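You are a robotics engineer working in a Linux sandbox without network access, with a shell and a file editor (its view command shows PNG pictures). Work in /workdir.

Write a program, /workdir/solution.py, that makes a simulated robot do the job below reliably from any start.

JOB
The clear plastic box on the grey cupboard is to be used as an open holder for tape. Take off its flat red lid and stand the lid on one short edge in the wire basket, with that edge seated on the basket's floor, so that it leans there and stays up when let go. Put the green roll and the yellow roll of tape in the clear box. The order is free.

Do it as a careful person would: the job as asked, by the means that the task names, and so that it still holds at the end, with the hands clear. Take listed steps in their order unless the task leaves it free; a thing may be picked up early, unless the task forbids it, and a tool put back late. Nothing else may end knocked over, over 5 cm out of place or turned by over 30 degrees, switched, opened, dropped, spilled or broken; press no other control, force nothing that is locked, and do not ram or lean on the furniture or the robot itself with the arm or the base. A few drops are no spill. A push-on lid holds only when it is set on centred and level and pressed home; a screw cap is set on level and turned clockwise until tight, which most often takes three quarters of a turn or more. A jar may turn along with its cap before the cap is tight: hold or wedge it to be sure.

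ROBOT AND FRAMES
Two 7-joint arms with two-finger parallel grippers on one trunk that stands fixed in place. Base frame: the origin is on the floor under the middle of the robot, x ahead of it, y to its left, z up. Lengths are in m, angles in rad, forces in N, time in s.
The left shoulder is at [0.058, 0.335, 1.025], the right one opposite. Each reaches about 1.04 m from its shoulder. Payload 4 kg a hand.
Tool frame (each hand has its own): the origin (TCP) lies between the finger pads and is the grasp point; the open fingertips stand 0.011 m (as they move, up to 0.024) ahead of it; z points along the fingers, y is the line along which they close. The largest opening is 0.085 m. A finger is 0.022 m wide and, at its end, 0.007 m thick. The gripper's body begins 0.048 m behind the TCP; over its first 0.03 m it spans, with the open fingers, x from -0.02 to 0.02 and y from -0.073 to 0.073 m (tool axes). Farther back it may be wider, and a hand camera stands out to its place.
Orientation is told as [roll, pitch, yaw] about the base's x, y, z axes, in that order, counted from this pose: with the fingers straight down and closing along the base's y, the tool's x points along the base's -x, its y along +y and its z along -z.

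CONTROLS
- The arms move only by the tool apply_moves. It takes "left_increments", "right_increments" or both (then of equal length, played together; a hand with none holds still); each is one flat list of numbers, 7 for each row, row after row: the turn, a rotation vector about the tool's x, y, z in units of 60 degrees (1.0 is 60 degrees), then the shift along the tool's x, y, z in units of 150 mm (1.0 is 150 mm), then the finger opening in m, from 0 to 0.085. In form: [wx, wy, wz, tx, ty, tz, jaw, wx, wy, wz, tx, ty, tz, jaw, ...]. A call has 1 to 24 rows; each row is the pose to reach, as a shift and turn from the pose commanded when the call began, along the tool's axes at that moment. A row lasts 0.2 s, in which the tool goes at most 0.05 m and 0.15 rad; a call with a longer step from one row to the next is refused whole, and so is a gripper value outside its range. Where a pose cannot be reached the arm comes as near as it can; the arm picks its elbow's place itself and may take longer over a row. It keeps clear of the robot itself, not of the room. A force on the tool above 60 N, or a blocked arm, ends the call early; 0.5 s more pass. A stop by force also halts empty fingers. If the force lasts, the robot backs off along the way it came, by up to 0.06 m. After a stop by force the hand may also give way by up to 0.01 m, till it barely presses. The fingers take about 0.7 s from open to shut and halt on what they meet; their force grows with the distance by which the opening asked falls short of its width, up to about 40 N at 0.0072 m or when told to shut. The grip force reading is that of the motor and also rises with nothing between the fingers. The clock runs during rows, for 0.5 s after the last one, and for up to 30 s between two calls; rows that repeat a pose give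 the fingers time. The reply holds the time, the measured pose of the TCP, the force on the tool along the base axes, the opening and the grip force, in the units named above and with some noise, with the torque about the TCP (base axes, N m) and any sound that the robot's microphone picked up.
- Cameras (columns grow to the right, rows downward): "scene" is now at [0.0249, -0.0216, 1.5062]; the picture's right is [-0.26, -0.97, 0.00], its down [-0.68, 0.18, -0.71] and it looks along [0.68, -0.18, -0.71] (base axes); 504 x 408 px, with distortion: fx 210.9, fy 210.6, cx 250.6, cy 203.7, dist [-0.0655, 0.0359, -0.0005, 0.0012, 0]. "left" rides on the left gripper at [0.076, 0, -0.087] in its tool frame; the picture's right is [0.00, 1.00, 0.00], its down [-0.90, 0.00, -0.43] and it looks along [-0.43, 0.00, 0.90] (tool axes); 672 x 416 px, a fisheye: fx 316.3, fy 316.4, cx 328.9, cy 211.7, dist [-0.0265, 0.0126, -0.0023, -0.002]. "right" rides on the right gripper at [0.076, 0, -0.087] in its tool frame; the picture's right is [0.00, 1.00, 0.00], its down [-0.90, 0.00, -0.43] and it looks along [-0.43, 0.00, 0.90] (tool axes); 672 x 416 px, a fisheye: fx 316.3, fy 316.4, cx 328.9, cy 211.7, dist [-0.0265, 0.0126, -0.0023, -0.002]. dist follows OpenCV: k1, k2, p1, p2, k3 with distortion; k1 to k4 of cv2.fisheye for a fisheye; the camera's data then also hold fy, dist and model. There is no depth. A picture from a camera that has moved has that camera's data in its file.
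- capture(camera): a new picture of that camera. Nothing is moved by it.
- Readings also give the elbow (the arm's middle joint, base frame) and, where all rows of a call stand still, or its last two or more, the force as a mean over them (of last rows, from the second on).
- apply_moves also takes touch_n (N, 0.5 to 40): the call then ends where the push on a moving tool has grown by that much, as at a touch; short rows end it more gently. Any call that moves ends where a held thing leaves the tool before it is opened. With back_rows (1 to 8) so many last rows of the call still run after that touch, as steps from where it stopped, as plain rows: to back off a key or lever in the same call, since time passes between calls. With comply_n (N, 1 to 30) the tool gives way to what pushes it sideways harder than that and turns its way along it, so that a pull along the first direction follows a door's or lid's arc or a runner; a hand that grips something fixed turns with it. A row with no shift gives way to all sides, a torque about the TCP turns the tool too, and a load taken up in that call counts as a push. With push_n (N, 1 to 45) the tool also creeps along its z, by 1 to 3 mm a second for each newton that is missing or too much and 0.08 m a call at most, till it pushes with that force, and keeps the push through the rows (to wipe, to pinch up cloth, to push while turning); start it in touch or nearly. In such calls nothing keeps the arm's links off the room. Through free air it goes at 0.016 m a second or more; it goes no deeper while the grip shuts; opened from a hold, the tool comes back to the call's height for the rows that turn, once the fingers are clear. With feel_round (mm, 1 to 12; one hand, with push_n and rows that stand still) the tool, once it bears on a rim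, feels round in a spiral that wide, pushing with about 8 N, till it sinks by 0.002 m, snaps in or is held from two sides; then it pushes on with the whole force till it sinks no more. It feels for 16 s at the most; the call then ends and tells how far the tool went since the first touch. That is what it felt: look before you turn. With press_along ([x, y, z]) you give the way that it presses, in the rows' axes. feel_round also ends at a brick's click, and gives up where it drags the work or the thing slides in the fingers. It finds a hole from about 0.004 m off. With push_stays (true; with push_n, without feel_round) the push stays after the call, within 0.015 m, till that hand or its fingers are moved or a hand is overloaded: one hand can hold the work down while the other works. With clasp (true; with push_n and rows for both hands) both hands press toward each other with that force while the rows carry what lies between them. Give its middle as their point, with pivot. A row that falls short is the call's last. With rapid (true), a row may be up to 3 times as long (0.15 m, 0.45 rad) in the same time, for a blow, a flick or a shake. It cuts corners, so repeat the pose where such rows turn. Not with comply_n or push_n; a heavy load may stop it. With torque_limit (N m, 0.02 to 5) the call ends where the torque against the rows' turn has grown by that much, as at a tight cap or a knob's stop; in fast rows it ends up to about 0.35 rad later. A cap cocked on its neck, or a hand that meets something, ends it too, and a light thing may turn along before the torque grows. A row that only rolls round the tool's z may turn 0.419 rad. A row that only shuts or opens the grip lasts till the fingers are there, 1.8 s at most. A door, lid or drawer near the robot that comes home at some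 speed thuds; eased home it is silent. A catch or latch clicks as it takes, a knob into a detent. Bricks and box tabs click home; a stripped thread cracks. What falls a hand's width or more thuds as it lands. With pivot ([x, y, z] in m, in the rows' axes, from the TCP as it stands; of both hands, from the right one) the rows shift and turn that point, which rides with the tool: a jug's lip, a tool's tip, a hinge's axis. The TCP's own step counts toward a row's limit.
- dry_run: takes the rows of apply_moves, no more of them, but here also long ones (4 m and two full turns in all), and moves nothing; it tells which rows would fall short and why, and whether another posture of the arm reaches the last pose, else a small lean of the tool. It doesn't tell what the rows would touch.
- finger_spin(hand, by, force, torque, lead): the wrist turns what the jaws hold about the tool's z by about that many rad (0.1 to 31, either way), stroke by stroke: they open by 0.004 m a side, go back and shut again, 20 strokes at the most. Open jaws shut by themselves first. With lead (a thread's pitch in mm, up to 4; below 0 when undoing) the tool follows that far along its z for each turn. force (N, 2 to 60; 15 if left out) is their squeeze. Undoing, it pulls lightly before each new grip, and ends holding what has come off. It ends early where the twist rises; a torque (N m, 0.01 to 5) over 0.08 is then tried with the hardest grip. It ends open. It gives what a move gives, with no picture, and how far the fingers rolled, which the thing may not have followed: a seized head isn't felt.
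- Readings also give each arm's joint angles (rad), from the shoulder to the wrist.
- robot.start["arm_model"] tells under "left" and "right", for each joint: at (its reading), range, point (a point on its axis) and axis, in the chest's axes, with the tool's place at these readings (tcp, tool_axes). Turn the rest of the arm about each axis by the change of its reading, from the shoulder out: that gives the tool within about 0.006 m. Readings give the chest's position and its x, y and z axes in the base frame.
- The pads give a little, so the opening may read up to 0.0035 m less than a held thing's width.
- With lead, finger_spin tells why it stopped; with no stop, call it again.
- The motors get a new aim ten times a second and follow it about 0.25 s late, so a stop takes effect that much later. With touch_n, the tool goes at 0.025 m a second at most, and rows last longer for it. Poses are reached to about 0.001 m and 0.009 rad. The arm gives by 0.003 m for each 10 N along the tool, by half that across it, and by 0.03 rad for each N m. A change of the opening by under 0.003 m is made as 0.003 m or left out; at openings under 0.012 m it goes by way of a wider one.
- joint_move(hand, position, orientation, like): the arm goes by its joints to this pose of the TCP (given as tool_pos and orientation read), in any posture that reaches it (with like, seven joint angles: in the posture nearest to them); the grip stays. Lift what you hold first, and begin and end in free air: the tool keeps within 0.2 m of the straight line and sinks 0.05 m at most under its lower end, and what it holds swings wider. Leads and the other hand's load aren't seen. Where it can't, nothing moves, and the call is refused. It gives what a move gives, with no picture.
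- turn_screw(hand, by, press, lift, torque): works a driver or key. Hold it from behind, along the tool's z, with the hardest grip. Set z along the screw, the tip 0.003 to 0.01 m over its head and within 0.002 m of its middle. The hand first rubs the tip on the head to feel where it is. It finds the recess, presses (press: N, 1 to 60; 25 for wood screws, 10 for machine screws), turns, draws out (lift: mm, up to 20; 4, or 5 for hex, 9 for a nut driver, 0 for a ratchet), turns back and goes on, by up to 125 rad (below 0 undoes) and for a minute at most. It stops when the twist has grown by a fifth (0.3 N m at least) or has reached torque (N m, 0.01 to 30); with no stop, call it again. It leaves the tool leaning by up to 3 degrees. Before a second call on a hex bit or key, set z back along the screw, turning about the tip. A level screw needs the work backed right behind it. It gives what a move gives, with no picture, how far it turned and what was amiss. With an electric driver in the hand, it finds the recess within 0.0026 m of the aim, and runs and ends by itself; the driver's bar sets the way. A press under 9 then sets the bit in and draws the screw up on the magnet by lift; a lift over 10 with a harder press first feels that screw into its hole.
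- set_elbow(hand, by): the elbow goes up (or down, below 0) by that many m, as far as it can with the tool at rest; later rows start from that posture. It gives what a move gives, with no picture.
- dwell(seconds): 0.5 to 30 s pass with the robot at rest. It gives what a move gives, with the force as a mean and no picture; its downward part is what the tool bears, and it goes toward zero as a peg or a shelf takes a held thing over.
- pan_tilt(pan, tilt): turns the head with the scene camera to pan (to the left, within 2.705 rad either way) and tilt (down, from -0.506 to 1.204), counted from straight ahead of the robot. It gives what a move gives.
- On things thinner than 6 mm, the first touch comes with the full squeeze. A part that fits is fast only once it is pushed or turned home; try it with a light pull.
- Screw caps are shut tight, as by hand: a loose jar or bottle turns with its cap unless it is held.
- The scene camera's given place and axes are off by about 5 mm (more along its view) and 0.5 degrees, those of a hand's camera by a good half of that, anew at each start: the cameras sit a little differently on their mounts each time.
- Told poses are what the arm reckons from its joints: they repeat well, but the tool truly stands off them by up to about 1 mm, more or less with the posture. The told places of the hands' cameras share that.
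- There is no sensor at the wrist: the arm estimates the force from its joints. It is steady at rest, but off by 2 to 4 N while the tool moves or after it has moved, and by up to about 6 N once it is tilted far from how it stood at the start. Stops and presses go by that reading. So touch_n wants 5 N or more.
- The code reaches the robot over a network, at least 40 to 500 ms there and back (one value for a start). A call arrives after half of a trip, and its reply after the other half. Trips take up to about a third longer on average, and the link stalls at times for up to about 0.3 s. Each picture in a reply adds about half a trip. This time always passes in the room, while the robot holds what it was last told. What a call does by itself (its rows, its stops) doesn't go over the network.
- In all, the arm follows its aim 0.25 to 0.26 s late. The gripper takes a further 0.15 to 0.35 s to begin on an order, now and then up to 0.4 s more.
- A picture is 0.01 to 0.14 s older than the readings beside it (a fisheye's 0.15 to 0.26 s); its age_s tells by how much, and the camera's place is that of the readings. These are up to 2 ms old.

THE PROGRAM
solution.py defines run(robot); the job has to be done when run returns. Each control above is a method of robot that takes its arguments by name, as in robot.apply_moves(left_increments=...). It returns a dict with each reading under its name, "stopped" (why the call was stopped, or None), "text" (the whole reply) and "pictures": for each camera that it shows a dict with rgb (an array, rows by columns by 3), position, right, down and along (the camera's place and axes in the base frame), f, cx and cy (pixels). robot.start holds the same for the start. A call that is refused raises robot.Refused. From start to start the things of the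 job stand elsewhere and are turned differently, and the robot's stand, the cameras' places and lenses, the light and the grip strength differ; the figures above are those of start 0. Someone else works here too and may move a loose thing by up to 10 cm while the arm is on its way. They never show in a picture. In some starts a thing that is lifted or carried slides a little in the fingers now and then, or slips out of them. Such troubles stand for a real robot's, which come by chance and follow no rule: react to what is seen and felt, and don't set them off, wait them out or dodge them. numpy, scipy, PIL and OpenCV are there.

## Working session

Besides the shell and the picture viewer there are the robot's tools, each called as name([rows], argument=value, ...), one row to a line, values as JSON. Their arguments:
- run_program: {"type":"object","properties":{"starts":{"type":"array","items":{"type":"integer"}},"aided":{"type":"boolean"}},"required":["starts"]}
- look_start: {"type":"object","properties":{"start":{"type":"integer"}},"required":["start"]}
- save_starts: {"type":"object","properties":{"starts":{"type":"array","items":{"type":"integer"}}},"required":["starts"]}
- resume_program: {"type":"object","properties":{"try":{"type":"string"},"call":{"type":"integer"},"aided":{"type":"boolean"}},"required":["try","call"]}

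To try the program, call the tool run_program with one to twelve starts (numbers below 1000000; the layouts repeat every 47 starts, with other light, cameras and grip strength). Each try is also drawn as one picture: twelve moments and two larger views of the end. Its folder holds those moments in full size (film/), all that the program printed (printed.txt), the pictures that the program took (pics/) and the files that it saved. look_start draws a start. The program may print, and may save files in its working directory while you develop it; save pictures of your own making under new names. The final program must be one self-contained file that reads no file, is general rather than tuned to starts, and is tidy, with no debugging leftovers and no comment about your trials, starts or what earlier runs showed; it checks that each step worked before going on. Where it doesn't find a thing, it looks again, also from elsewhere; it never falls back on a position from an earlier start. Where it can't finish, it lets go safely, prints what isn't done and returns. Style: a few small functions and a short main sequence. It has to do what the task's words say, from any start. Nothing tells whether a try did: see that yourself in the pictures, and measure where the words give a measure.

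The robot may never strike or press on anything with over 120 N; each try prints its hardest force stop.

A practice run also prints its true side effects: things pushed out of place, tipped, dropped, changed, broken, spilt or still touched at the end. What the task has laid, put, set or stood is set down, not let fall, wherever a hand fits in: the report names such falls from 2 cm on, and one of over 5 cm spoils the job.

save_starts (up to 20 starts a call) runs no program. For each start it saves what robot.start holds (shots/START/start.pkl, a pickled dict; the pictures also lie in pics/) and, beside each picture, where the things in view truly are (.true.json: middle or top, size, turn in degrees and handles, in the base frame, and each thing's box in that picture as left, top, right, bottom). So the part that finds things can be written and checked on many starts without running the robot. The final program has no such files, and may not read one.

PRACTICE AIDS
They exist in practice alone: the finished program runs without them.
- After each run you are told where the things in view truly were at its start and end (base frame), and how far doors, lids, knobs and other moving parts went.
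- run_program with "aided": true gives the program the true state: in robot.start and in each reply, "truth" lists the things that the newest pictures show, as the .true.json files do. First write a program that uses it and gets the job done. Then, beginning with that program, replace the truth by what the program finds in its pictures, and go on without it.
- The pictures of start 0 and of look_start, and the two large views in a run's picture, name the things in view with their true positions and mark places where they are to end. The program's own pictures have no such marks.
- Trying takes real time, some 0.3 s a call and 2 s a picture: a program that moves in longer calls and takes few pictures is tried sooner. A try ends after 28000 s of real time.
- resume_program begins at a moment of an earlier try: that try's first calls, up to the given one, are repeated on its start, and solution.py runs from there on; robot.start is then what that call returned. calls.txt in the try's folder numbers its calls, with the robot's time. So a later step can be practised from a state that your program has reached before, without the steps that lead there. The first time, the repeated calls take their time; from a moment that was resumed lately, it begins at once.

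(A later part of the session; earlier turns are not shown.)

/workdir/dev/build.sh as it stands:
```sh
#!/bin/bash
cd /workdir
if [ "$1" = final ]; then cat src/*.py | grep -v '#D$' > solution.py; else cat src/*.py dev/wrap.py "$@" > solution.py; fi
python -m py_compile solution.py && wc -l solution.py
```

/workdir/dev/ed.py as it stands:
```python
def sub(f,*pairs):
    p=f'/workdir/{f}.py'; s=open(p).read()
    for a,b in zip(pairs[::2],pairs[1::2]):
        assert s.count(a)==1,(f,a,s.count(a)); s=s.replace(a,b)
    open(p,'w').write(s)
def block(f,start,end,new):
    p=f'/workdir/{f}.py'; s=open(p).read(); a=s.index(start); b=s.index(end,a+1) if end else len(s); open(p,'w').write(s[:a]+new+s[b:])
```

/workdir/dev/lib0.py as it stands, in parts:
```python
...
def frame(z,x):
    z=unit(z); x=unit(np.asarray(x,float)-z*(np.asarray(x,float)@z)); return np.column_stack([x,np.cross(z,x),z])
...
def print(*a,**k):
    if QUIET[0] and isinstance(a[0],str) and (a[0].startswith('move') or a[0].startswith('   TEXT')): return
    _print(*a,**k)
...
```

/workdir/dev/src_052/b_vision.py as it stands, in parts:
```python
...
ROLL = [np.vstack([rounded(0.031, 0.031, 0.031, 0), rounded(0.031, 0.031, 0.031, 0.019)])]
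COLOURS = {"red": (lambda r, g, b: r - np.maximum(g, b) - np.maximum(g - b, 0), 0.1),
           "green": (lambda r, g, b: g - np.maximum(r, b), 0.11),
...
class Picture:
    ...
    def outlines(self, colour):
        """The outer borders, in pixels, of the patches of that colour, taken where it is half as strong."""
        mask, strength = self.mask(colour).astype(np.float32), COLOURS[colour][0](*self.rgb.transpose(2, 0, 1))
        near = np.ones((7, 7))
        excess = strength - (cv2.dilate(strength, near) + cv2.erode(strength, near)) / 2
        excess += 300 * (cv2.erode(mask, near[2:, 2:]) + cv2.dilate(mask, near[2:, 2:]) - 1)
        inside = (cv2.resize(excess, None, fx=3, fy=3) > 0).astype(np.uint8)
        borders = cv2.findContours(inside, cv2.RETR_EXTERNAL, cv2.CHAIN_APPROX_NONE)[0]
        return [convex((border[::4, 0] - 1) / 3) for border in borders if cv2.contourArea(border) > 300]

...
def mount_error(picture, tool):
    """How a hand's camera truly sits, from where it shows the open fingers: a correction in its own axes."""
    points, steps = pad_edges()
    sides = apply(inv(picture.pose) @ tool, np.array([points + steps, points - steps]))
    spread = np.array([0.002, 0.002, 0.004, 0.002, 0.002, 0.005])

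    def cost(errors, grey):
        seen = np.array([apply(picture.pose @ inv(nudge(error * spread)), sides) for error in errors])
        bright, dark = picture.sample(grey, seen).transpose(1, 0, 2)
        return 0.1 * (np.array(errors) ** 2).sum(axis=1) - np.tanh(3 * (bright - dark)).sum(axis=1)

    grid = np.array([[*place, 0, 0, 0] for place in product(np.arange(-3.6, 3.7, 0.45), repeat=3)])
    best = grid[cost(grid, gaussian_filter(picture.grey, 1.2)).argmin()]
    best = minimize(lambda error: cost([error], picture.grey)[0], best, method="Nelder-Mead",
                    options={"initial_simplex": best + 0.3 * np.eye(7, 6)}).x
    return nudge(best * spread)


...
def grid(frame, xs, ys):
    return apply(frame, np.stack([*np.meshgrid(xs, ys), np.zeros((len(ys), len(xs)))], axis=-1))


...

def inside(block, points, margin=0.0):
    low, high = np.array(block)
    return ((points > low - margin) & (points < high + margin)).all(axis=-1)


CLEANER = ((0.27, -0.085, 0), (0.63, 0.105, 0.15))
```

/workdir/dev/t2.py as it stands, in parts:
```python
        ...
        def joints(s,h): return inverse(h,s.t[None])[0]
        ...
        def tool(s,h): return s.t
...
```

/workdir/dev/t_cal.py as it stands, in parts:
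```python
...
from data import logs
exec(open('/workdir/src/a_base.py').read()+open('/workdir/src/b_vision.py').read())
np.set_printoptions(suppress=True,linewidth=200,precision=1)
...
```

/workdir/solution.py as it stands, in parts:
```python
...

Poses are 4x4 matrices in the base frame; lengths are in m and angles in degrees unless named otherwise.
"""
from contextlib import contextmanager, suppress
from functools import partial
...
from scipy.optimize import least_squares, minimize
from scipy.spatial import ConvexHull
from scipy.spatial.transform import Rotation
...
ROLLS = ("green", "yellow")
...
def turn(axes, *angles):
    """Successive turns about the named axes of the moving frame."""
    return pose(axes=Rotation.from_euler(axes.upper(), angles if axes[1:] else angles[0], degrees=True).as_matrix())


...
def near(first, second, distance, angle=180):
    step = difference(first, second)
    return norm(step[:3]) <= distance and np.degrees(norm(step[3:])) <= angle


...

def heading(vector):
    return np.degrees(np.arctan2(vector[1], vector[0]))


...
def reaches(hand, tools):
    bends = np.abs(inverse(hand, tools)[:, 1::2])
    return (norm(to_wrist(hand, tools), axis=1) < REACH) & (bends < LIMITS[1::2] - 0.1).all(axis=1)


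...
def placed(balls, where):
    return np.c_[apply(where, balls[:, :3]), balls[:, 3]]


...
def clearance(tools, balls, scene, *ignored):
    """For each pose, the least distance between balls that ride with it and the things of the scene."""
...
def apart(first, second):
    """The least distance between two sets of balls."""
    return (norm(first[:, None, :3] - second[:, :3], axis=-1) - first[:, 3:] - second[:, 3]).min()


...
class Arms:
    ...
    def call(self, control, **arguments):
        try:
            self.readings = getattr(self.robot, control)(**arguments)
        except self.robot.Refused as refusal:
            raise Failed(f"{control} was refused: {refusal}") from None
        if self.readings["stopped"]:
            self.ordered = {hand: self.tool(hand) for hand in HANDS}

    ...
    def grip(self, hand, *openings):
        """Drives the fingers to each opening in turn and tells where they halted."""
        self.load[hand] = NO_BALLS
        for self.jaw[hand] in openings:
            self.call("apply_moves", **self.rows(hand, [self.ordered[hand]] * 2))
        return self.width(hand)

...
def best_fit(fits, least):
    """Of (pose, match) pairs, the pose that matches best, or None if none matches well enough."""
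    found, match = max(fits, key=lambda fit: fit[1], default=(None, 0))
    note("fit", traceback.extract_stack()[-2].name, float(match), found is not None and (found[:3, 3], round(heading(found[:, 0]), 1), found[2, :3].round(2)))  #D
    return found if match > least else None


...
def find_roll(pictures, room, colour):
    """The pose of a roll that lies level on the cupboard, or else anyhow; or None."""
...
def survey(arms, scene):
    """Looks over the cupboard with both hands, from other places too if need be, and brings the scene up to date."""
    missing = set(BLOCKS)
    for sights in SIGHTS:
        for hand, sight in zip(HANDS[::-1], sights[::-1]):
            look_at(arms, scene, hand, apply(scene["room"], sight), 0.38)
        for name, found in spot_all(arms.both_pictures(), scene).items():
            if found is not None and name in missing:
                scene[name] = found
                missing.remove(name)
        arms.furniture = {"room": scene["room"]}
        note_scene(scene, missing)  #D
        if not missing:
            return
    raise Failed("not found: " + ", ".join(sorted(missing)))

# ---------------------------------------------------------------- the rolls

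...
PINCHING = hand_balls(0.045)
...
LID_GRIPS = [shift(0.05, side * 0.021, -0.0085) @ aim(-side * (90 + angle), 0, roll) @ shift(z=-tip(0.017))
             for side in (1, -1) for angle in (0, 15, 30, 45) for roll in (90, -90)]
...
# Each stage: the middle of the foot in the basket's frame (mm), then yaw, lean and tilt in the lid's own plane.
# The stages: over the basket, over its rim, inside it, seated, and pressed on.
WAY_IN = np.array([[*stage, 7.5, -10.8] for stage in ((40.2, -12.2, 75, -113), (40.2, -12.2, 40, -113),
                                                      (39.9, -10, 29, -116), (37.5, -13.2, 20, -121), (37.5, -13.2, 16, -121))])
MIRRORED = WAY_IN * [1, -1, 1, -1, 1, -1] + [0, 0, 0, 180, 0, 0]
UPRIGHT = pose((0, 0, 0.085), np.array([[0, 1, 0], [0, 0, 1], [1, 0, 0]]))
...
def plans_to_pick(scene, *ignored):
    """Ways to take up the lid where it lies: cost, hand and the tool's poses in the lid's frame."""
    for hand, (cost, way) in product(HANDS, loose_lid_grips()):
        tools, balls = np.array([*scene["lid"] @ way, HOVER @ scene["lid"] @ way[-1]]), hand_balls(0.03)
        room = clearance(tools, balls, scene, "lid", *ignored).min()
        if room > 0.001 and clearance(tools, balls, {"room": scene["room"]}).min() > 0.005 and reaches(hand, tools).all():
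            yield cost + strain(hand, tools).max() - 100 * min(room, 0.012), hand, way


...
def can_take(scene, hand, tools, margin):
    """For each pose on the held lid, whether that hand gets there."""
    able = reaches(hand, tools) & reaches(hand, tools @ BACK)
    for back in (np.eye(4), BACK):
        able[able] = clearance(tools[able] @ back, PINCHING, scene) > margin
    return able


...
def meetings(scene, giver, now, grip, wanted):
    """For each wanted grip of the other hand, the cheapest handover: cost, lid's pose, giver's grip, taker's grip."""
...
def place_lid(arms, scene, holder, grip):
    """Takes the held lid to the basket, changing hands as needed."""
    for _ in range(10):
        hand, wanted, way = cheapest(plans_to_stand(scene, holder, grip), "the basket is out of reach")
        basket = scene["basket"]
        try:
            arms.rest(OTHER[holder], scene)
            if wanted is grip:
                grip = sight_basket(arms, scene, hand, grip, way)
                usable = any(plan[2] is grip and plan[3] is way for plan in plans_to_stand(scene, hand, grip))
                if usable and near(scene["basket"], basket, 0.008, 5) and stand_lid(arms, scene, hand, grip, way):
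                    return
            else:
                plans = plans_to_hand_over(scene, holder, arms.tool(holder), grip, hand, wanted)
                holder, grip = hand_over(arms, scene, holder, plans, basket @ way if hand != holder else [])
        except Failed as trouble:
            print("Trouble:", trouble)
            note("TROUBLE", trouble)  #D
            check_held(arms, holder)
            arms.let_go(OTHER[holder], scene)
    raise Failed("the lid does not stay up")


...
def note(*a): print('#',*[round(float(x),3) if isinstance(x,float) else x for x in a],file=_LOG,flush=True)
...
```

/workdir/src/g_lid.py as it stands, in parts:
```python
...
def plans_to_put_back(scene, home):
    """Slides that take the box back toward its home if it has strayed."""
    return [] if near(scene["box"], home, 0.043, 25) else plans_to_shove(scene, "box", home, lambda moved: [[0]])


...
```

```bash
cd /workdir && sed -i 's/near(scene\["box"\], home, 0.043, 25)/near(scene["box"], home, 0.042, 25)/' src/g_lid.py && dev/build.sh final && awk 'length>120{print FILENAME": "FNR": "length": "$0}' solution.py; python -m pyflakes solution.py 2>&1 | head; python -m pycodestyle --max-line-length=120 solution.py 2>&1 | head -20; python - <<'E'
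import ast,re,collections
s=open('/workdir/solution.py').read(); t=ast.parse(s)
names=collections.Counter(re.findall(r'[A-Za-z_]\w*',s))
for n in ast.walk(t):
    if isinstance(n,(ast.FunctionDef,ast.ClassDef)) and names[n.name]<2: print('unused def',n.name)
    if isinstance(n,(ast.Import,ast.ImportFrom)):
        for a in n.names:
            if names[(a.asname or a.name)]<2: print('unused import',a.name)
    if isinstance(n,ast.FunctionDef):
        st={x.id for x in ast.walk(n) if isinstance(x,ast.Name) and isinstance(x.ctx,ast.Store)}|{a.arg for a in n.args.args}
        ld={x.id for x in ast.walk(n) if isinstance(x,ast.Name) and isinstance(x.ctx,ast.Load)}
        if st-ld-{'_'}: print('unused in',n.name,st-ld-{'_'})
for n in t.body:
    if isinstance(n,ast.Assign):
        for x in ast.walk(n.targets[0]):
            if isinstance(x,ast.Name) and names[x.id]<2: print('unused const',x.id)
print(sorted([(n.end_lineno-n.lineno+1,n.name) for n in ast.walk(t) if isinstance(n,ast.FunctionDef)])[-12:])
print(len([n for n in ast.walk(t) if isinstance(n,ast.FunctionDef)]))
for w in ('note(','traceback','pickle','open(','truth'): print(w,s.count(w))
print([m.start() for m in re.finditer(r'\n\n\n\n',s)])
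for m in re.finditer(r'\n# -----',s): print(repr(s[m.start()-12:m.start()+5]))
E
```

```text
1476 solution.py
solution.py: 603: 123:                 self.call("joint_move", hand=hand, position=tool[:3, 3].tolist(), orientation=angles, like=joints.tolist())
solution.py: 686: 122: TUMBLES = np.array([turn("zyx", *angles) for angles in product(range(0, 180, 10), range(-80, 81, 20), range(0, 360, 20))])
solution.py: 690: 121: SIGHTS = (((0.07, 0.08, 0), (-0.24, 0.08, 0)), ((0.18, 0.16, 0), (-0.12, -0.06, 0)), ((0.04, -0.05, 0), (-0.3, 0.16, 0)))
solution.py: 830: 121:     found = dict(room=room, lid=lid, box=box, basket=basket, **{name: find_roll(pictures, room, name) for name in ROLLS})
solution.py: 990: 128:                                                       (39.9, -10, 29, -116), (37.5, -13.2, 20, -121), (37.5, -13.2, 16, -121))])
solution.py: 1008: 122:     """Ways to peel the lid off: cost, how the held box is tipped on its far edge to give the left hand room, the grip."""
solution.py: 1140: 122:         if room > 0.001 and clearance(tools, balls, {"room": scene["room"]}).min() > 0.005 and reaches(hand, tools).all():
solution.py: 1228: 121:     return [(cost + 0.7 * back[0], lid, old, new) for cost, lid, old, new in meetings(scene, giver, now, grip, LID_GRIPS)
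solution.py: 1239: 122:     if apart(placed(PINCHING, new), placed(PINCHING, grip)) < 0.007 or not can_take(scene, taker, lid @ new[None], 0.008):
python3.13: No module named pyflakes
python3.13: No module named pycodestyle
[(18, 'fit_rim'), (18, 'pick_lid'), (18, 'sight_basket'), (19, 'find_lid'), (20, 'hand_over'), (20, 'move_roll'), (20, 'place_lid'), (20, 'run'), (24, 'stand_lid'), (27, 'fit_basket'), (27, 'peel_off'), (29, 'fit_outline')]
152
note( 0
traceback 0
pickle 0
open( 2
truth 0
[]
'n best[1:]\n\n\n# --'
't(z=-0.06)\n\n\n# --'
'05, 0.15))\n\n\n# --'
'1)) @ tool\n\n\n# --'
'touch_n=7)\n\n\n# --'
'(missing)))\n\n# --'
'and, OPEN)\n\n\n# --'
' stay up")\n\n\n# --'
'"], then))\n\n\n# --'
```

```bash
cd /workdir && python - <<'E'
exec(open('dev/ed.py').read())
sub('src/a_base','''
Poses are 4x4 matrices in the base frame; lengths are in m and angles in degrees unless named otherwise.
''','''
The robot looks over the cupboard with both hand cameras, does one part of the job that is still open, and looks again.
The scene maps the name of each thing to its pose as last seen; "room" is the cupboard's frame.
Poses are 4x4 matrices in the base frame; lengths are in m and angles in degrees unless named otherwise.
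''','from scipy.spatial import ConvexHull','from scipy.spatial import ConvexHull, QhullError',
'''def heading(vector):''','''def inside(block, points, margin=0.0):
    low, high = np.array(block)
    return ((points > low - margin) & (points < high + margin)).all(axis=-1)


def heading(vector):''')
block('src/b_vision','def inside(block',None,'')
sub('src/b_vision','''COLOURS = {''','''CLEANER = ((0.27, -0.085, 0), (0.63, 0.105, 0.15))  # corners of the space that it takes, in the cupboard's frame
COLOURS = {''',
'''        near = np.ones((7, 7))
        excess = strength - (cv2.dilate(strength, near) + cv2.erode(strength, near)) / 2
        excess += 300 * (cv2.erode(mask, near[2:, 2:]) + cv2.dilate(mask, near[2:, 2:]) - 1)
        inside = (cv2.resize(excess, None, fx=3, fy=3) > 0).astype(np.uint8)
        borders = cv2.findContours(inside, ''','''        window = np.ones((7, 7))
        excess = strength - (cv2.dilate(strength, window) + cv2.erode(strength, window)) / 2
        excess += 300 * (cv2.erode(mask, window[2:, 2:]) + cv2.dilate(mask, window[2:, 2:]) - 1)
        patches = (cv2.resize(excess, None, fx=3, fy=3) > 0).astype(np.uint8)
        borders = cv2.findContours(patches, ''',
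'''    grid = np.array([[*place, 0, 0, 0] for place in product(np.arange(-3.6, 3.7, 0.45), repeat=3)])
    best = grid[cost(grid, ''','''    shifts = np.array([[*place, 0, 0, 0] for place in product(np.arange(-3.6, 3.7, 0.45), repeat=3)])
    best = shifts[cost(shifts, ''')
sub('src/d_robot','''                self.call("joint_move", hand=hand, position=tool[:3, 3].tolist(), orientation=angles, like=joints.tolist())
''','''                self.call("joint_move", hand=hand, position=tool[:3, 3].tolist(), orientation=angles,
                          like=joints.tolist())
''')
sub('src/e_look','''TUMBLES = np.array([turn("zyx", *angles) for angles in product(range(0, 180, 10), range(-80, 81, 20), range(0, 360, 20))])
''','''TUMBLES = np.array([turn("zyx", *angles)
                    for angles in product(range(0, 180, 10), range(-80, 81, 20), range(0, 360, 20))])
''','''SIGHTS = (((0.07, 0.08, 0), (-0.24, 0.08, 0)), ((0.18, 0.16, 0), (-0.12, -0.06, 0)), ((0.04, -0.05, 0), (-0.3, 0.16, 0)))
''','''SIGHTS = (((0.07, 0.08, 0), (-0.24, 0.08, 0)),
          ((0.18, 0.16, 0), (-0.12, -0.06, 0)),
          ((0.04, -0.05, 0), (-0.3, 0.16, 0)))
''','''    found = dict(room=room, lid=lid, box=box, basket=basket, **{name: find_roll(pictures, room, name) for name in ROLLS})
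''','''    rolls = {colour: find_roll(pictures, room, colour) for colour in ROLLS}
    found = dict(room=room, lid=lid, box=box, basket=basket, **rolls)
''','''sorted(missing)))
''','''sorted(missing)))

''')
sub('src/g_lid','''WAY_IN = np.array([[*stage, 7.5, -10.8] for stage in ((40.2, -12.2, 75, -113), (40.2, -12.2, 40, -113),
                                                      (39.9, -10, 29, -116), (37.5, -13.2, 20, -121), (37.5, -13.2, 16, -121))])
''','''WAY_IN = np.array([[40.2, -12.2, 75, -113, 7.5, -10.8],  # over the basket
                   [40.2, -12.2, 40, -113, 7.5, -10.8],  # over its rim
                   [39.9, -10.0, 29, -116, 7.5, -10.8],  # inside it
                   [37.5, -13.2, 20, -121, 7.5, -10.8],  # seated
                   [37.5, -13.2, 16, -121, 7.5, -10.8]])  # pressed on
''','''# The stages: over the basket, over its rim, inside it, seated, and pressed on.
''','',
'''"""Ways to peel the lid off: cost, how the held box is tipped on its far edge to give the left hand room, the grip."""''',
'''"""Ways to peel the lid off: cost, how the box is tipped on its far edge to give the left hand room, the grip."""''',
'''        room = clearance(tools, balls, scene, "lid", *ignored).min()
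        if room > 0.001 and clearance(tools, balls, {"room": scene["room"]}).min() > 0.005 and reaches(hand, tools).all():
''','''        room = clearance(tools, balls, scene, "lid", *ignored).min()
        free = room > 0.001 and clearance(tools, balls, {"room": scene["room"]}).min() > 0.005
        if free and reaches(hand, tools).all():
''','''    return [(cost + 0.7 * back[0], lid, old, new) for cost, lid, old, new in meetings(scene, giver, now, grip, LID_GRIPS)
''','''    return [(cost + 0.7 * back[0], lid, old, new)
            for cost, lid, old, new in meetings(scene, giver, now, grip, LID_GRIPS)
''','''    if apart(placed(PINCHING, new), placed(PINCHING, grip)) < 0.007 or not can_take(scene, taker, lid @ new[None], 0.008):
''','''    crowded = apart(placed(PINCHING, new), placed(PINCHING, grip)) < 0.007
    if crowded or not can_take(scene, taker, lid @ new[None], 0.008):
''')
sub('src/h_main','''        except Failed as trouble:
            print("Trouble:", trouble)
            note("TROUBLE", trouble)  #D
''','''        except (Failed, robot.Refused, QhullError, ValueError) as trouble:
            print("Trouble:", trouble)
            note("TROUBLE", trouble, "" if isinstance(trouble, Failed) else traceback.format_exc())  #D
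''')
E
tail -c 200 src/b_vision.py | cat -A | tail -5; dev/build.sh final; awk 'length>120{print FNR": "length}' solution.py; tail -c 100 solution.py | cat -A | tail -2; timeout 500 python dev/t2.py 2>&1 | cut -c1-150 | grep -E "FAILED|LOOP|Error|^(0|46) "; rm -rf dev/src_055; cp -r src dev/src_055
```

```text
    rough = max(map(match, np.arange(0, 180, 3)))[1]$
    score, yaw, x, y = max(map(match, rough + np.arange(-3, 3.1, 0.5)))$
    return flat(place, yaw) @ shift(x, y), score$
$
$
1487 solution.py
  break$
    print("Not done: " + "; ".join(undone(scene)) if undone(scene) else "The job is done.")$
0 2s tip12/-25N ho[-28,16,15] V[-35.  25.   0.]2.39/0.060 stand/r store:g/r/-2.4/t20 store:y/r/-0.8/t14
```

run_program(starts=[34,35,36,37,38,39,40,41,42,43,44,45])

```text
start 34: the program ran to its end; ended at 484 s after 259 calls; force stops 0; side effects: none; picture: runs/055_start34/film.png
truly, at the start (base frame, m): store box middle [0.757, -0.025, 0.83], turned 45.0 degrees; lid middle [0.757, -0.025, 0.859], turned 45.0 degrees; wire basket middle [0.893, 0.059, 0.83], turned -36.0 degrees; insulating tape middle [0.587, -0.001, 0.809], turned 139.0 degrees; insulating tape middle [0.624, -0.178, 0.809], turned 124.0 degrees
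truly, at the end (base frame, m): store box middle [0.757, -0.023, 0.83], turned 45.0 degrees; lid middle [0.865, 0.067, 0.9], turned -117.0 degrees; wire basket middle [0.893, 0.058, 0.83], turned -36.0 degrees; insulating tape middle [0.783, 0.006, 0.813], turned 158.0 degrees; insulating tape middle [0.734, -0.049, 0.813], turned -10.0 degrees; buffed ring middle [0.746, 0.144, 0.801], turned 155.0 degrees; buffed ring middle [0.778, 0.159, 0.801], turned 55.0 degrees; buffed ring middle [0.793, 0.193, 0.801], turned -45.0 degrees; cleaner timer dial middle [0.91, 0.26, 0.862], turned to 0.0 degrees (shut 0.0, open 150.0); cleaner lid middle [1.003, 0.223, 0.926], turned to -0.0 degrees (shut 0.0, open 105.0); cleaner start key middle [0.969, 0.303, 0.856], slid to -0.0 (shut 0.0, open 0.002); ultrasonic cleaner middle [0.997, 0.229, 0.861], turned -135.0 degrees
truly, parts that move: cleaner timer dial turns from 0 (shut) to 150 (open) degrees: 0 at the start, 0 to 0 on the way, 0 at the end; cleaner lid turns from 0 (shut) to 105 (open) degrees: -0 at the start, -0 to -0 on the way, -0 at the end; cleaner start key slides from 0 (shut) to 2 (open) mm: -0 at the start, -0 to -0 on the way, -0 at the end; top drawer slides from 0 (shut) to 315 (open) mm: 0 at the start, 0 to 0 on the way, 0 at the end; right low cupboard door turns from 0 (shut) to 108 (open) degrees: 0 at the start, 0 to 0 on the way, 0 at the end
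Trouble: the fingers missed the yellow roll
The job is done.

start 35: the program ran to its end; ended at 430 s after 198 calls; force stops 0; side effects: none; picture: runs/055_start35/film.png
truly, at the start (base frame, m): store box middle [0.827, -0.026, 0.83], turned 45.0 degrees; lid middle [0.827, -0.026, 0.859], turned 45.0 degrees; wire basket middle [0.971, 0.086, 0.83], turned -54.0 degrees; insulating tape middle [0.696, 0.064, 0.809], turned -120.0 degrees; insulating tape middle [0.585, -0.176, 0.809], turned -22.0 degrees
truly, at the end (base frame, m): store box middle [0.802, -0.049, 0.83], turned 45.0 degrees; lid middle [0.947, 0.102, 0.901], turned -140.0 degrees; wire basket middle [0.972, 0.083, 0.83], turned -55.0 degrees; insulating tape middle [0.831, -0.022, 0.813], turned -178.0 degrees; insulating tape middle [0.779, -0.076, 0.813], turned -117.0 degrees; buffed ring middle [0.815, 0.144, 0.801], turned 155.0 degrees; buffed ring middle [0.847, 0.159, 0.801], turned 55.0 degrees; buffed ring middle [0.862, 0.193, 0.801], turned -45.0 degrees; cleaner timer dial middle [0.979, 0.26, 0.862], turned to 0.0 degrees (shut 0.0, open 150.0); cleaner lid middle [1.072, 0.224, 0.926], turned to -0.0 degrees (shut 0.0, open 105.0); ultrasonic cleaner middle [1.066, 0.23, 0.861], turned -135.0 degrees; cleaner start key middle [1.037, 0.304, 0.856], slid to -0.0 (shut 0.0, open 0.002)
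truly, parts that move: cleaner timer dial turns from 0 (shut) to 150 (open) degrees: 0 at the start, 0 to 0 on the way, 0 at the end; cleaner lid turns from 0 (shut) to 105 (open) degrees: -0 at the start, -0 to -0 on the way, -0 at the end; cleaner start key slides from 0 (shut) to 2 (open) mm: -0 at the start, -0 to -0 on the way, -0 at the end; right low cupboard door turns from 0 (shut) to 108 (open) degrees: 0 at the start, 0 to 0 on the way, 0 at the end; top drawer slides from 0 (shut) to 315 (open) mm: 0 at the start, 0 to 0 on the way, 0 at the end
The job is done.

start 36: the program ran to its end; ended at 562 s after 257 calls; force stops 0; side effects: none; picture: runs/055_start36/film.png
truly, at the start (base frame, m): store box middle [0.764, -0.04, 0.83], turned 44.0 degrees; lid middle [0.764, -0.04, 0.859], turned 44.0 degrees; wire basket middle [0.883, 0.11, 0.83], turned 148.0 degrees; insulating tape middle [0.64, -0.13, 0.809], turned -23.0 degrees; insulating tape middle [0.648, -0.299, 0.809], turned -65.0 degrees
truly, at the end (base frame, m): store box middle [0.764, -0.04, 0.83], turned 45.0 degrees; lid middle [0.855, 0.117, 0.9], turned -108.0 degrees; wire basket middle [0.883, 0.111, 0.83], turned 148.0 degrees; insulating tape middle [0.789, -0.011, 0.813], turned -71.0 degrees; insulating tape middle [0.739, -0.063, 0.813], turned 116.0 degrees; buffed ring middle [0.755, 0.13, 0.801], turned 154.0 degrees; buffed ring middle [0.787, 0.145, 0.801], turned 54.0 degrees; buffed ring middle [0.803, 0.178, 0.801], turned -46.0 degrees; cleaner timer dial middle [0.92, 0.244, 0.862], turned to 0.0 degrees (shut 0.0, open 150.0); cleaner lid middle [1.013, 0.206, 0.926], turned to -0.0 degrees (shut 0.0, open 105.0); cleaner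 start key middle [0.979, 0.287, 0.856], slid to -0.0 (shut 0.0, open 0.002); ultrasonic cleaner middle [1.007, 0.212, 0.861], turned -136.0 degrees
truly, parts that move: cleaner timer dial turns from 0 (shut) to 150 (open) degrees: 0 at the start, 0 to 0 on the way, 0 at the end; cleaner lid turns from 0 (shut) to 105 (open) degrees: -0 at the start, -0 to -0 on the way, -0 at the end; cleaner start key slides from 0 (shut) to 2 (open) mm: -0 at the start, -0 to -0 on the way, -0 at the end; right low cupboard door turns from 0 (shut) to 108 (open) degrees: 0 at the start, 0 to 0 on the way, 0 at the end; top drawer slides from 0 (shut) to 315 (open) mm: 0 at the start, 0 to 0 on the way, 0 at the end
Trouble: the right hand did not get there: stopped in row 8 (right hand): the held thing left the tool; the commanded pose is now the measured one
The job is done.

start 37: the program ran to its end; ended at 499 s after 258 calls; force stops 0; side effects: none; picture: runs/055_start37/film.png
truly, at the start (base frame, m): store box middle [0.808, -0.11, 0.83], turned 41.0 degrees; lid middle [0.808, -0.11, 0.859], turned 41.0 degrees; wire basket middle [0.899, 0.013, 0.83], turned -139.0 degrees; insulating tape middle [0.724, 0.054, 0.809], turned -128.0 degrees; insulating tape middle [0.669, -0.277, 0.809], turned -84.0 degrees
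truly, at the end (base frame, m): store box middle [0.808, -0.11, 0.83], turned 41.0 degrees; lid middle [0.871, 0.002, 0.901], turned -52.0 degrees; wire basket middle [0.899, 0.015, 0.83], turned -139.0 degrees; insulating tape middle [0.837, -0.085, 0.813], turned -177.0 degrees; insulating tape middle [0.78, -0.131, 0.813], turned 130.0 degrees; buffed ring middle [0.808, 0.059, 0.801], turned 151.0 degrees; buffed ring middle [0.841, 0.073, 0.801], turned 51.0 degrees; buffed ring middle [0.859, 0.105, 0.801], turned -49.0 degrees; cleaner timer dial middle [0.979, 0.165, 0.862], turned to 0.0 degrees (shut 0.0, open 150.0); cleaner lid middle [1.07, 0.122, 0.926], turned to -0.0 degrees (shut 0.0, open 105.0); cleaner start key middle [1.04, 0.204, 0.856], slid to -0.0 (shut 0.0, open 0.002); ultrasonic cleaner middle [1.064, 0.128, 0.861], turned -139.0 degrees
truly, parts that move: cleaner lid turns from 0 (shut) to 105 (open) degrees: -0 at the start, -0 to -0 on the way, -0 at the end; cleaner timer dial turns from 0 (shut) to 150 (open) degrees: 0 at the start, 0 to 0 on the way, 0 at the end; cleaner start key slides from 0 (shut) to 2 (open) mm: -0 at the start, -0 to -0 on the way, -0 at the end; top drawer slides from 0 (shut) to 315 (open) mm: 0 at the start, 0 to 0 on the way, 0 at the end; right low cupboard door turns from 0 (shut) to 108 (open) degrees: 0 at the start, 0 to 0 on the way, 0 at the end
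Trouble: the right hand did not get there: stopped in row 3 (right hand): the held thing left the tool; the commanded pose is now the measured one
The job is done.

start 38: the program ran to its end; ended at 410 s after 211 calls; force stops 0; side effects: none; picture: runs/055_start38/film.png
truly, at the start (base frame, m): store box middle [0.795, -0.049, 0.83], turned 39.0 degrees; lid middle [0.795, -0.049, 0.859], turned 39.0 degrees; wire basket middle [0.848, 0.237, 0.83], turned 41.0 degrees; insulating tape middle [0.865, -0.137, 0.809], turned 56.0 degrees; insulating tape middle [0.464, -0.124, 0.809], turned 30.0 degrees
truly, at the end (base frame, m): store box middle [0.793, -0.049, 0.83], turned 39.0 degrees; lid middle [0.877, 0.248, 0.901], turned 128.0 degrees; wire basket middle [0.849, 0.235, 0.83], turned 41.0 degrees; insulating tape middle [0.823, -0.026, 0.813], turned 10.0 degrees; insulating tape middle [0.763, -0.071, 0.813], turned 128.0 degrees; buffed ring middle [0.801, 0.12, 0.801], turned 149.0 degrees; buffed ring middle [0.834, 0.132, 0.801], turned 49.0 degrees; buffed ring middle [0.853, 0.164, 0.801], turned -51.0 degrees; cleaner timer dial middle [0.975, 0.219, 0.862], turned to 0.0 degrees (shut 0.0, open 150.0); cleaner lid middle [1.064, 0.173, 0.926], turned to -0.0 degrees (shut 0.0, open 105.0); ultrasonic cleaner middle [1.059, 0.18, 0.861], turned -141.0 degrees
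truly, parts that move: cleaner timer dial turns from 0 (shut) to 150 (open) degrees: 0 at the start, 0 to 0 on the way, 0 at the end; cleaner lid turns from 0 (shut) to 105 (open) degrees: -0 at the start, -0 to -0 on the way, -0 at the end; right low cupboard door turns from 0 (shut) to 108 (open) degrees: 0 at the start, 0 to 0 on the way, 0 at the end; cleaner start key slides from 0 (shut) to 2 (open) mm: -0 at the start, -0 to -0 on the way, -0 at the end; top drawer slides from 0 (shut) to 315 (open) mm: 0 at the start, 0 to 0 on the way, 0 at the end; second drawer slides from 0 (shut) to 315 (open) mm: 0 at the start, 0 to 0 on the way, 0 at the end
The job is done.

start 39: the program ran to its end; ended at 484 s after 235 calls; force stops 0; side effects: none; picture: runs/055_start39/film.png
truly, at the start (base frame, m): store box middle [0.598, -0.575, 0.83], turned 4.0 degrees; lid middle [0.598, -0.575, 0.859], turned 4.0 degrees; wire basket middle [0.73, -0.716, 0.83], turned 12.0 degrees; insulating tape middle [0.612, -0.417, 0.809], turned -11.0 degrees; insulating tape middle [0.349, -0.678, 0.809], turned 2.0 degrees
truly, at the end (base frame, m): store box middle [0.598, -0.556, 0.83], turned 26.0 degrees; lid middle [0.598, -0.556, 0.859], turned 26.0 degrees; wire basket middle [0.73, -0.716, 0.83], turned 12.0 degrees; insulating tape middle [0.612, -0.417, 0.809], turned -11.0 degrees; insulating tape middle [0.339, -0.454, 0.809], turned -32.0 degrees
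truly, parts that move: cleaner timer dial turns from 0 (shut) to 150 (open) degrees: 0 at the start, 0 to 0 on the way, 0 at the end; cleaner lid turns from 0 (shut) to 105 (open) degrees: -0 at the start, -0 to -0 on the way, -0 at the end; cleaner start key slides from 0 (shut) to 2 (open) mm: -0 at the start, -0 to -0 on the way, -0 at the end; right low cupboard door turns from 0 (shut) to 108 (open) degrees: 0 at the start, 0 to 0 on the way, 0 at the end
Trouble: the left hand did not get there: stopped in row 11 (left hand): the arm was blocked; the commanded pose is now the measured one
Trouble: the left hand did not get there: stopped in row 11 (left hand): the arm was blocked; the commanded pose is now the measured one
Trouble: the left hand did not get there: stopped in row 11 (left hand): the arm was blocked; the commanded pose is now the measured one
Not done: the lid is not standing in the basket; the green roll is not in the box; the yellow roll is not in the box

start 40: the program ran to its end; ended at 442 s after 240 calls; force stops 0; side effects: none; picture: runs/055_start40/film.png
truly, at the start (base frame, m): store box middle [0.844, 0.014, 0.83], turned 49.0 degrees; lid middle [0.844, 0.014, 0.859], turned 49.0 degrees; wire basket middle [0.933, 0.16, 0.83], turned -128.0 degrees; insulating tape middle [0.719, 0.082, 0.809], turned 65.0 degrees; insulating tape middle [0.505, -0.083, 0.809], turned 109.0 degrees
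truly, at the end (base frame, m): store box middle [0.826, -0.006, 0.83], turned 48.0 degrees; lid middle [0.909, 0.145, 0.9], turned 131.0 degrees; wire basket middle [0.933, 0.161, 0.83], turned -127.0 degrees; insulating tape middle [0.853, 0.02, 0.813], turned 32.0 degrees; insulating tape middle [0.804, -0.033, 0.813], turned 104.0 degrees; buffed ring middle [0.823, 0.182, 0.801], turned 159.0 degrees; buffed ring middle [0.854, 0.2, 0.801], turned 59.0 degrees; buffed ring middle [0.867, 0.234, 0.801], turned -41.0 degrees; cleaner timer dial middle [0.979, 0.308, 0.862], turned to 0.0 degrees (shut 0.0, open 150.0); cleaner lid middle [1.075, 0.278, 0.926], turned to -0.0 degrees (shut 0.0, open 105.0); cleaner start key middle [1.035, 0.355, 0.856], slid to -0.0 (shut 0.0, open 0.002); ultrasonic cleaner middle [1.068, 0.283, 0.861], turned -131.0 degrees
truly, parts that move: cleaner timer dial turns from 0 (shut) to 150 (open) degrees: 0 at the start, 0 to 0 on the way, 0 at the end; cleaner lid turns from 0 (shut) to 105 (open) degrees: -0 at the start, -0 to -0 on the way, -0 at the end; cleaner start key slides from 0 (shut) to 2 (open) mm: -0 at the start, -0 to -0 on the way, -0 at the end; right low cupboard door turns from 0 (shut) to 108 (open) degrees: 0 at the start, 0 to 0 on the way, 0 at the end; top drawer slides from 0 (shut) to 315 (open) mm: 0 at the start, 0 to 0 on the way, 0 at the end
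Trouble: the right hand did not get there: stopped in row 4 (right hand): the held thing left the tool; the commanded pose is now the measured one
The job is done.

start 41: the program ran to its end; ended at 468 s after 255 calls; force stops 0; side effects: none; picture: runs/055_start41/film.png
truly, at the start (base frame, m): store box middle [0.857, -0.042, 0.83], turned 44.0 degrees; lid middle [0.857, -0.042, 0.859], turned 44.0 degrees; wire basket middle [0.953, 0.077, 0.83], turned 150.0 degrees; insulating tape middle [0.77, 0.108, 0.809], turned -138.0 degrees; insulating tape middle [0.699, -0.117, 0.809], turned -39.0 degrees
truly, at the end (base frame, m): store box middle [0.83, -0.065, 0.83], turned 44.0 degrees; lid middle [0.924, 0.084, 0.9], turned -108.0 degrees; wire basket middle [0.953, 0.078, 0.83], turned 150.0 degrees; insulating tape middle [0.859, -0.041, 0.813], turned 152.0 degrees; insulating tape middle [0.805, -0.091, 0.813], turned 153.0 degrees; buffed ring middle [0.848, 0.128, 0.801], turned 154.0 degrees; buffed ring middle [0.88, 0.143, 0.801], turned 54.0 degrees; buffed ring middle [0.896, 0.176, 0.801], turned -46.0 degrees; cleaner timer dial middle [1.014, 0.242, 0.862], turned to 0.0 degrees (shut 0.0, open 150.0); cleaner lid middle [1.106, 0.204, 0.926], turned to -0.0 degrees (shut 0.0, open 105.0); ultrasonic cleaner middle [1.1, 0.21, 0.861], turned -136.0 degrees; cleaner start key middle [1.073, 0.284, 0.856], slid to -0.0 (shut 0.0, open 0.002)
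truly, parts that move: cleaner timer dial turns from 0 (shut) to 150 (open) degrees: 0 at the start, 0 to 0 on the way, 0 at the end; cleaner lid turns from 0 (shut) to 105 (open) degrees: -0 at the start, -0 to -0 on the way, -0 at the end; cleaner start key slides from 0 (shut) to 2 (open) mm: -0 at the start, -0 to -0 on the way, -0 at the end; right low cupboard door turns from 0 (shut) to 108 (open) degrees: 0 at the start, 0 to 0 on the way, 0 at the end; top drawer slides from 0 (shut) to 315 (open) mm: 0 at the start, 0 to 0 on the way, 0 at the end
Trouble: the right hand did not get there: stopped in row 5 (right hand): the held thing left the tool; the commanded pose is now the measured one
The job is done.

start 42: the program ran to its end; ended at 484 s after 245 calls; force stops 0; side effects: none; picture: runs/055_start42/film.png
truly, at the start (base frame, m): store box middle [0.782, 0.015, 0.83], turned 48.0 degrees; lid middle [0.782, 0.015, 0.859], turned 48.0 degrees; wire basket middle [0.859, 0.148, 0.83], turned -132.0 degrees; insulating tape middle [0.723, 0.142, 0.809], turned 79.0 degrees; insulating tape middle [0.686, -0.107, 0.809], turned 106.0 degrees
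truly, at the end (base frame, m): store box middle [0.778, 0.013, 0.83], turned 48.0 degrees; lid middle [0.884, 0.16, 0.901], turned 133.0 degrees; wire basket middle [0.859, 0.146, 0.83], turned -132.0 degrees; insulating tape middle [0.804, 0.042, 0.813], turned 67.0 degrees; insulating tape middle [0.755, -0.016, 0.813], turned -44.0 degrees; buffed ring middle [0.764, 0.184, 0.801], turned 158.0 degrees; buffed ring middle [0.795, 0.2, 0.801], turned 58.0 degrees; buffed ring middle [0.809, 0.234, 0.801], turned -42.0 degrees; cleaner timer dial middle [0.922, 0.307, 0.862], turned to 0.0 degrees (shut 0.0, open 150.0); cleaner lid middle [1.017, 0.275, 0.926], turned to -0.0 degrees (shut 0.0, open 105.0); ultrasonic cleaner middle [1.01, 0.281, 0.861], turned -132.0 degrees; cleaner start key middle [0.978, 0.353, 0.856], slid to -0.0 (shut 0.0, open 0.002)
truly, parts that move: cleaner timer dial turns from 0 (shut) to 150 (open) degrees: 0 at the start, 0 to 0 on the way, 0 at the end; cleaner lid turns from 0 (shut) to 105 (open) degrees: -0 at the start, -0 to -0 on the way, -0 at the end; cleaner start key slides from 0 (shut) to 2 (open) mm: -0 at the start, -0 to -0 on the way, -0 at the end; right low cupboard door turns from 0 (shut) to 108 (open) degrees: 0 at the start, 0 to 0 on the way, 0 at the end
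The job is done.

start 43: the program ran to its end; ended at 435 s after 218 calls; force stops 0; side effects: none; picture: runs/055_start43/film.png
truly, at the start (base frame, m): store box middle [0.762, -0.042, 0.83], turned 41.0 degrees; lid middle [0.762, -0.042, 0.859], turned 41.0 degrees; wire basket middle [0.92, 0.031, 0.83], turned -14.0 degrees; insulating tape middle [0.687, 0.118, 0.809], turned 128.0 degrees; insulating tape middle [0.488, -0.131, 0.809], turned 64.0 degrees
truly, at the end (base frame, m): store box middle [0.761, -0.042, 0.83], turned 41.0 degrees; lid middle [0.888, 0.029, 0.901], turned -101.0 degrees; wire basket middle [0.92, 0.031, 0.83], turned -14.0 degrees; insulating tape middle [0.787, -0.018, 0.813], turned 130.0 degrees; insulating tape middle [0.735, -0.067, 0.813], turned -39.0 degrees; buffed ring middle [0.762, 0.127, 0.801], turned 151.0 degrees; buffed ring middle [0.795, 0.141, 0.801], turned 51.0 degrees; buffed ring middle [0.812, 0.173, 0.801], turned -49.0 degrees; cleaner timer dial middle [0.933, 0.233, 0.862], turned to 0.0 degrees (shut 0.0, open 150.0); cleaner lid middle [1.024, 0.19, 0.926], turned to -0.0 degrees (shut 0.0, open 105.0); ultrasonic cleaner middle [1.018, 0.197, 0.861], turned -139.0 degrees
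truly, parts that move: cleaner timer dial turns from 0 (shut) to 150 (open) degrees: 0 at the start, 0 to 0 on the way, 0 at the end; cleaner lid turns from 0 (shut) to 105 (open) degrees: -0 at the start, -0 to -0 on the way, -0 at the end; cleaner start key slides from 0 (shut) to 2 (open) mm: -0 at the start, -0 to -0 on the way, -0 at the end; right low cupboard door turns from 0 (shut) to 108 (open) degrees: 0 at the start, 0 to 0 on the way, 0 at the end; top drawer slides from 0 (shut) to 315 (open) mm: 0 at the start, 0 to 0 on the way, 0 at the end
Trouble: the left hand did not get there: stopped in row 18 (left hand): the force on the tool changed by as much as was asked; the commanded pose now lies on the row's line, as far along as the tool got
The job is done.

start 44: the program ran to its end; ended at 572 s after 269 calls; force stops 0; side effects: none; picture: runs/055_start44/film.png
truly, at the start (base frame, m): store box middle [0.823, -0.049, 0.83], turned 41.0 degrees; lid middle [0.823, -0.049, 0.859], turned 41.0 degrees; wire basket middle [0.966, -0.102, 0.83], turned 32.0 degrees; insulating tape middle [0.694, 0.006, 0.809], turned -90.0 degrees; insulating tape middle [0.707, -0.124, 0.809], turned -111.0 degrees
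truly, at the end (base frame, m): store box middle [0.799, -0.069, 0.83], turned 40.0 degrees; lid middle [0.937, -0.108, 0.901], turned 118.0 degrees; wire basket middle [0.966, -0.1, 0.83], turned 33.0 degrees; insulating tape middle [0.826, -0.045, 0.813], turned -80.0 degrees; insulating tape middle [0.77, -0.091, 0.813], turned -77.0 degrees; buffed ring middle [0.825, 0.12, 0.801], turned 151.0 degrees; buffed ring middle [0.858, 0.133, 0.801], turned 51.0 degrees; buffed ring middle [0.876, 0.166, 0.801], turned -49.0 degrees; cleaner timer dial middle [0.997, 0.224, 0.862], turned to 0.0 degrees (shut 0.0, open 150.0); cleaner lid middle [1.087, 0.181, 0.926], turned to -0.0 degrees (shut 0.0, open 105.0); ultrasonic cleaner middle [1.082, 0.187, 0.861], turned -139.0 degrees; cleaner start key middle [1.058, 0.263, 0.856], slid to -0.0 (shut 0.0, open 0.002)
truly, parts that move: cleaner timer dial turns from 0 (shut) to 150 (open) degrees: 0 at the start, 0 to 0 on the way, 0 at the end; cleaner lid turns from 0 (shut) to 105 (open) degrees: -0 at the start, -0 to -0 on the way, -0 at the end; right low cupboard door turns from 0 (shut) to 108 (open) degrees: 0 at the start, 0 to 0 on the way, 0 at the end; top drawer slides from 0 (shut) to 315 (open) mm: 0 at the start, 0 to 0 on the way, 0 at the end; cleaner start key slides from 0 (shut) to 2 (open) mm: -0 at the start, -0 to -0 on the way, -0 at the end
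The job is done.

start 45: the program ran to its end; ended at 825 s after 384 calls; force stops 0; side effects: none; picture: runs/055_start45/film.png
truly, at the start (base frame, m): store box middle [0.74, -0.039, 0.83], turned 43.0 degrees; lid middle [0.74, -0.039, 0.859], turned 43.0 degrees; wire basket middle [0.624, 0.044, 0.83], turned -180.0 degrees; insulating tape middle [0.627, -0.141, 0.809], turned 142.0 degrees; insulating tape middle [0.53, -0.205, 0.809], turned 42.0 degrees
truly, at the end (base frame, m): store box middle [0.754, -0.034, 0.83], turned 41.0 degrees; lid middle [0.653, 0.033, 0.901], turned -92.0 degrees; wire basket middle [0.624, 0.043, 0.83], turned -180.0 degrees; insulating tape middle [0.783, -0.008, 0.813], turned 114.0 degrees; insulating tape middle [0.728, -0.058, 0.813], turned -55.0 degrees; buffed ring middle [0.735, 0.13, 0.801], turned 153.0 degrees; buffed ring middle [0.767, 0.145, 0.801], turned 53.0 degrees; buffed ring middle [0.784, 0.177, 0.801], turned -47.0 degrees; cleaner timer dial middle [0.903, 0.241, 0.862], turned to 0.0 degrees (shut 0.0, open 150.0); cleaner lid middle [0.995, 0.201, 0.926], turned to -0.0 degrees (shut 0.0, open 105.0); cleaner start key middle [0.963, 0.282, 0.856], slid to -0.0 (shut 0.0, open 0.002); ultrasonic cleaner middle [0.989, 0.207, 0.861], turned -137.0 degrees
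truly, parts that move: cleaner lid turns from 0 (shut) to 105 (open) degrees: -0 at the start, -0 to -0 on the way, -0 at the end; cleaner timer dial turns from 0 (shut) to 150 (open) degrees: 0 at the start, 0 to 0 on the way, 0 at the end; cleaner start key slides from 0 (shut) to 2 (open) mm: -0 at the start, -0 to -0 on the way, -0 at the end; top drawer slides from 0 (shut) to 315 (open) mm: 0 at the start, 0 to 0 on the way, 0 at the end; right low cupboard door turns from 0 (shut) to 108 (open) degrees: 0 at the start, 0 to 0 on the way, 0 at the end
Trouble: the lid is not between the fingers
Trouble: the lid is not between the fingers
Trouble: the lid is not between the fingers
The job is done.
```

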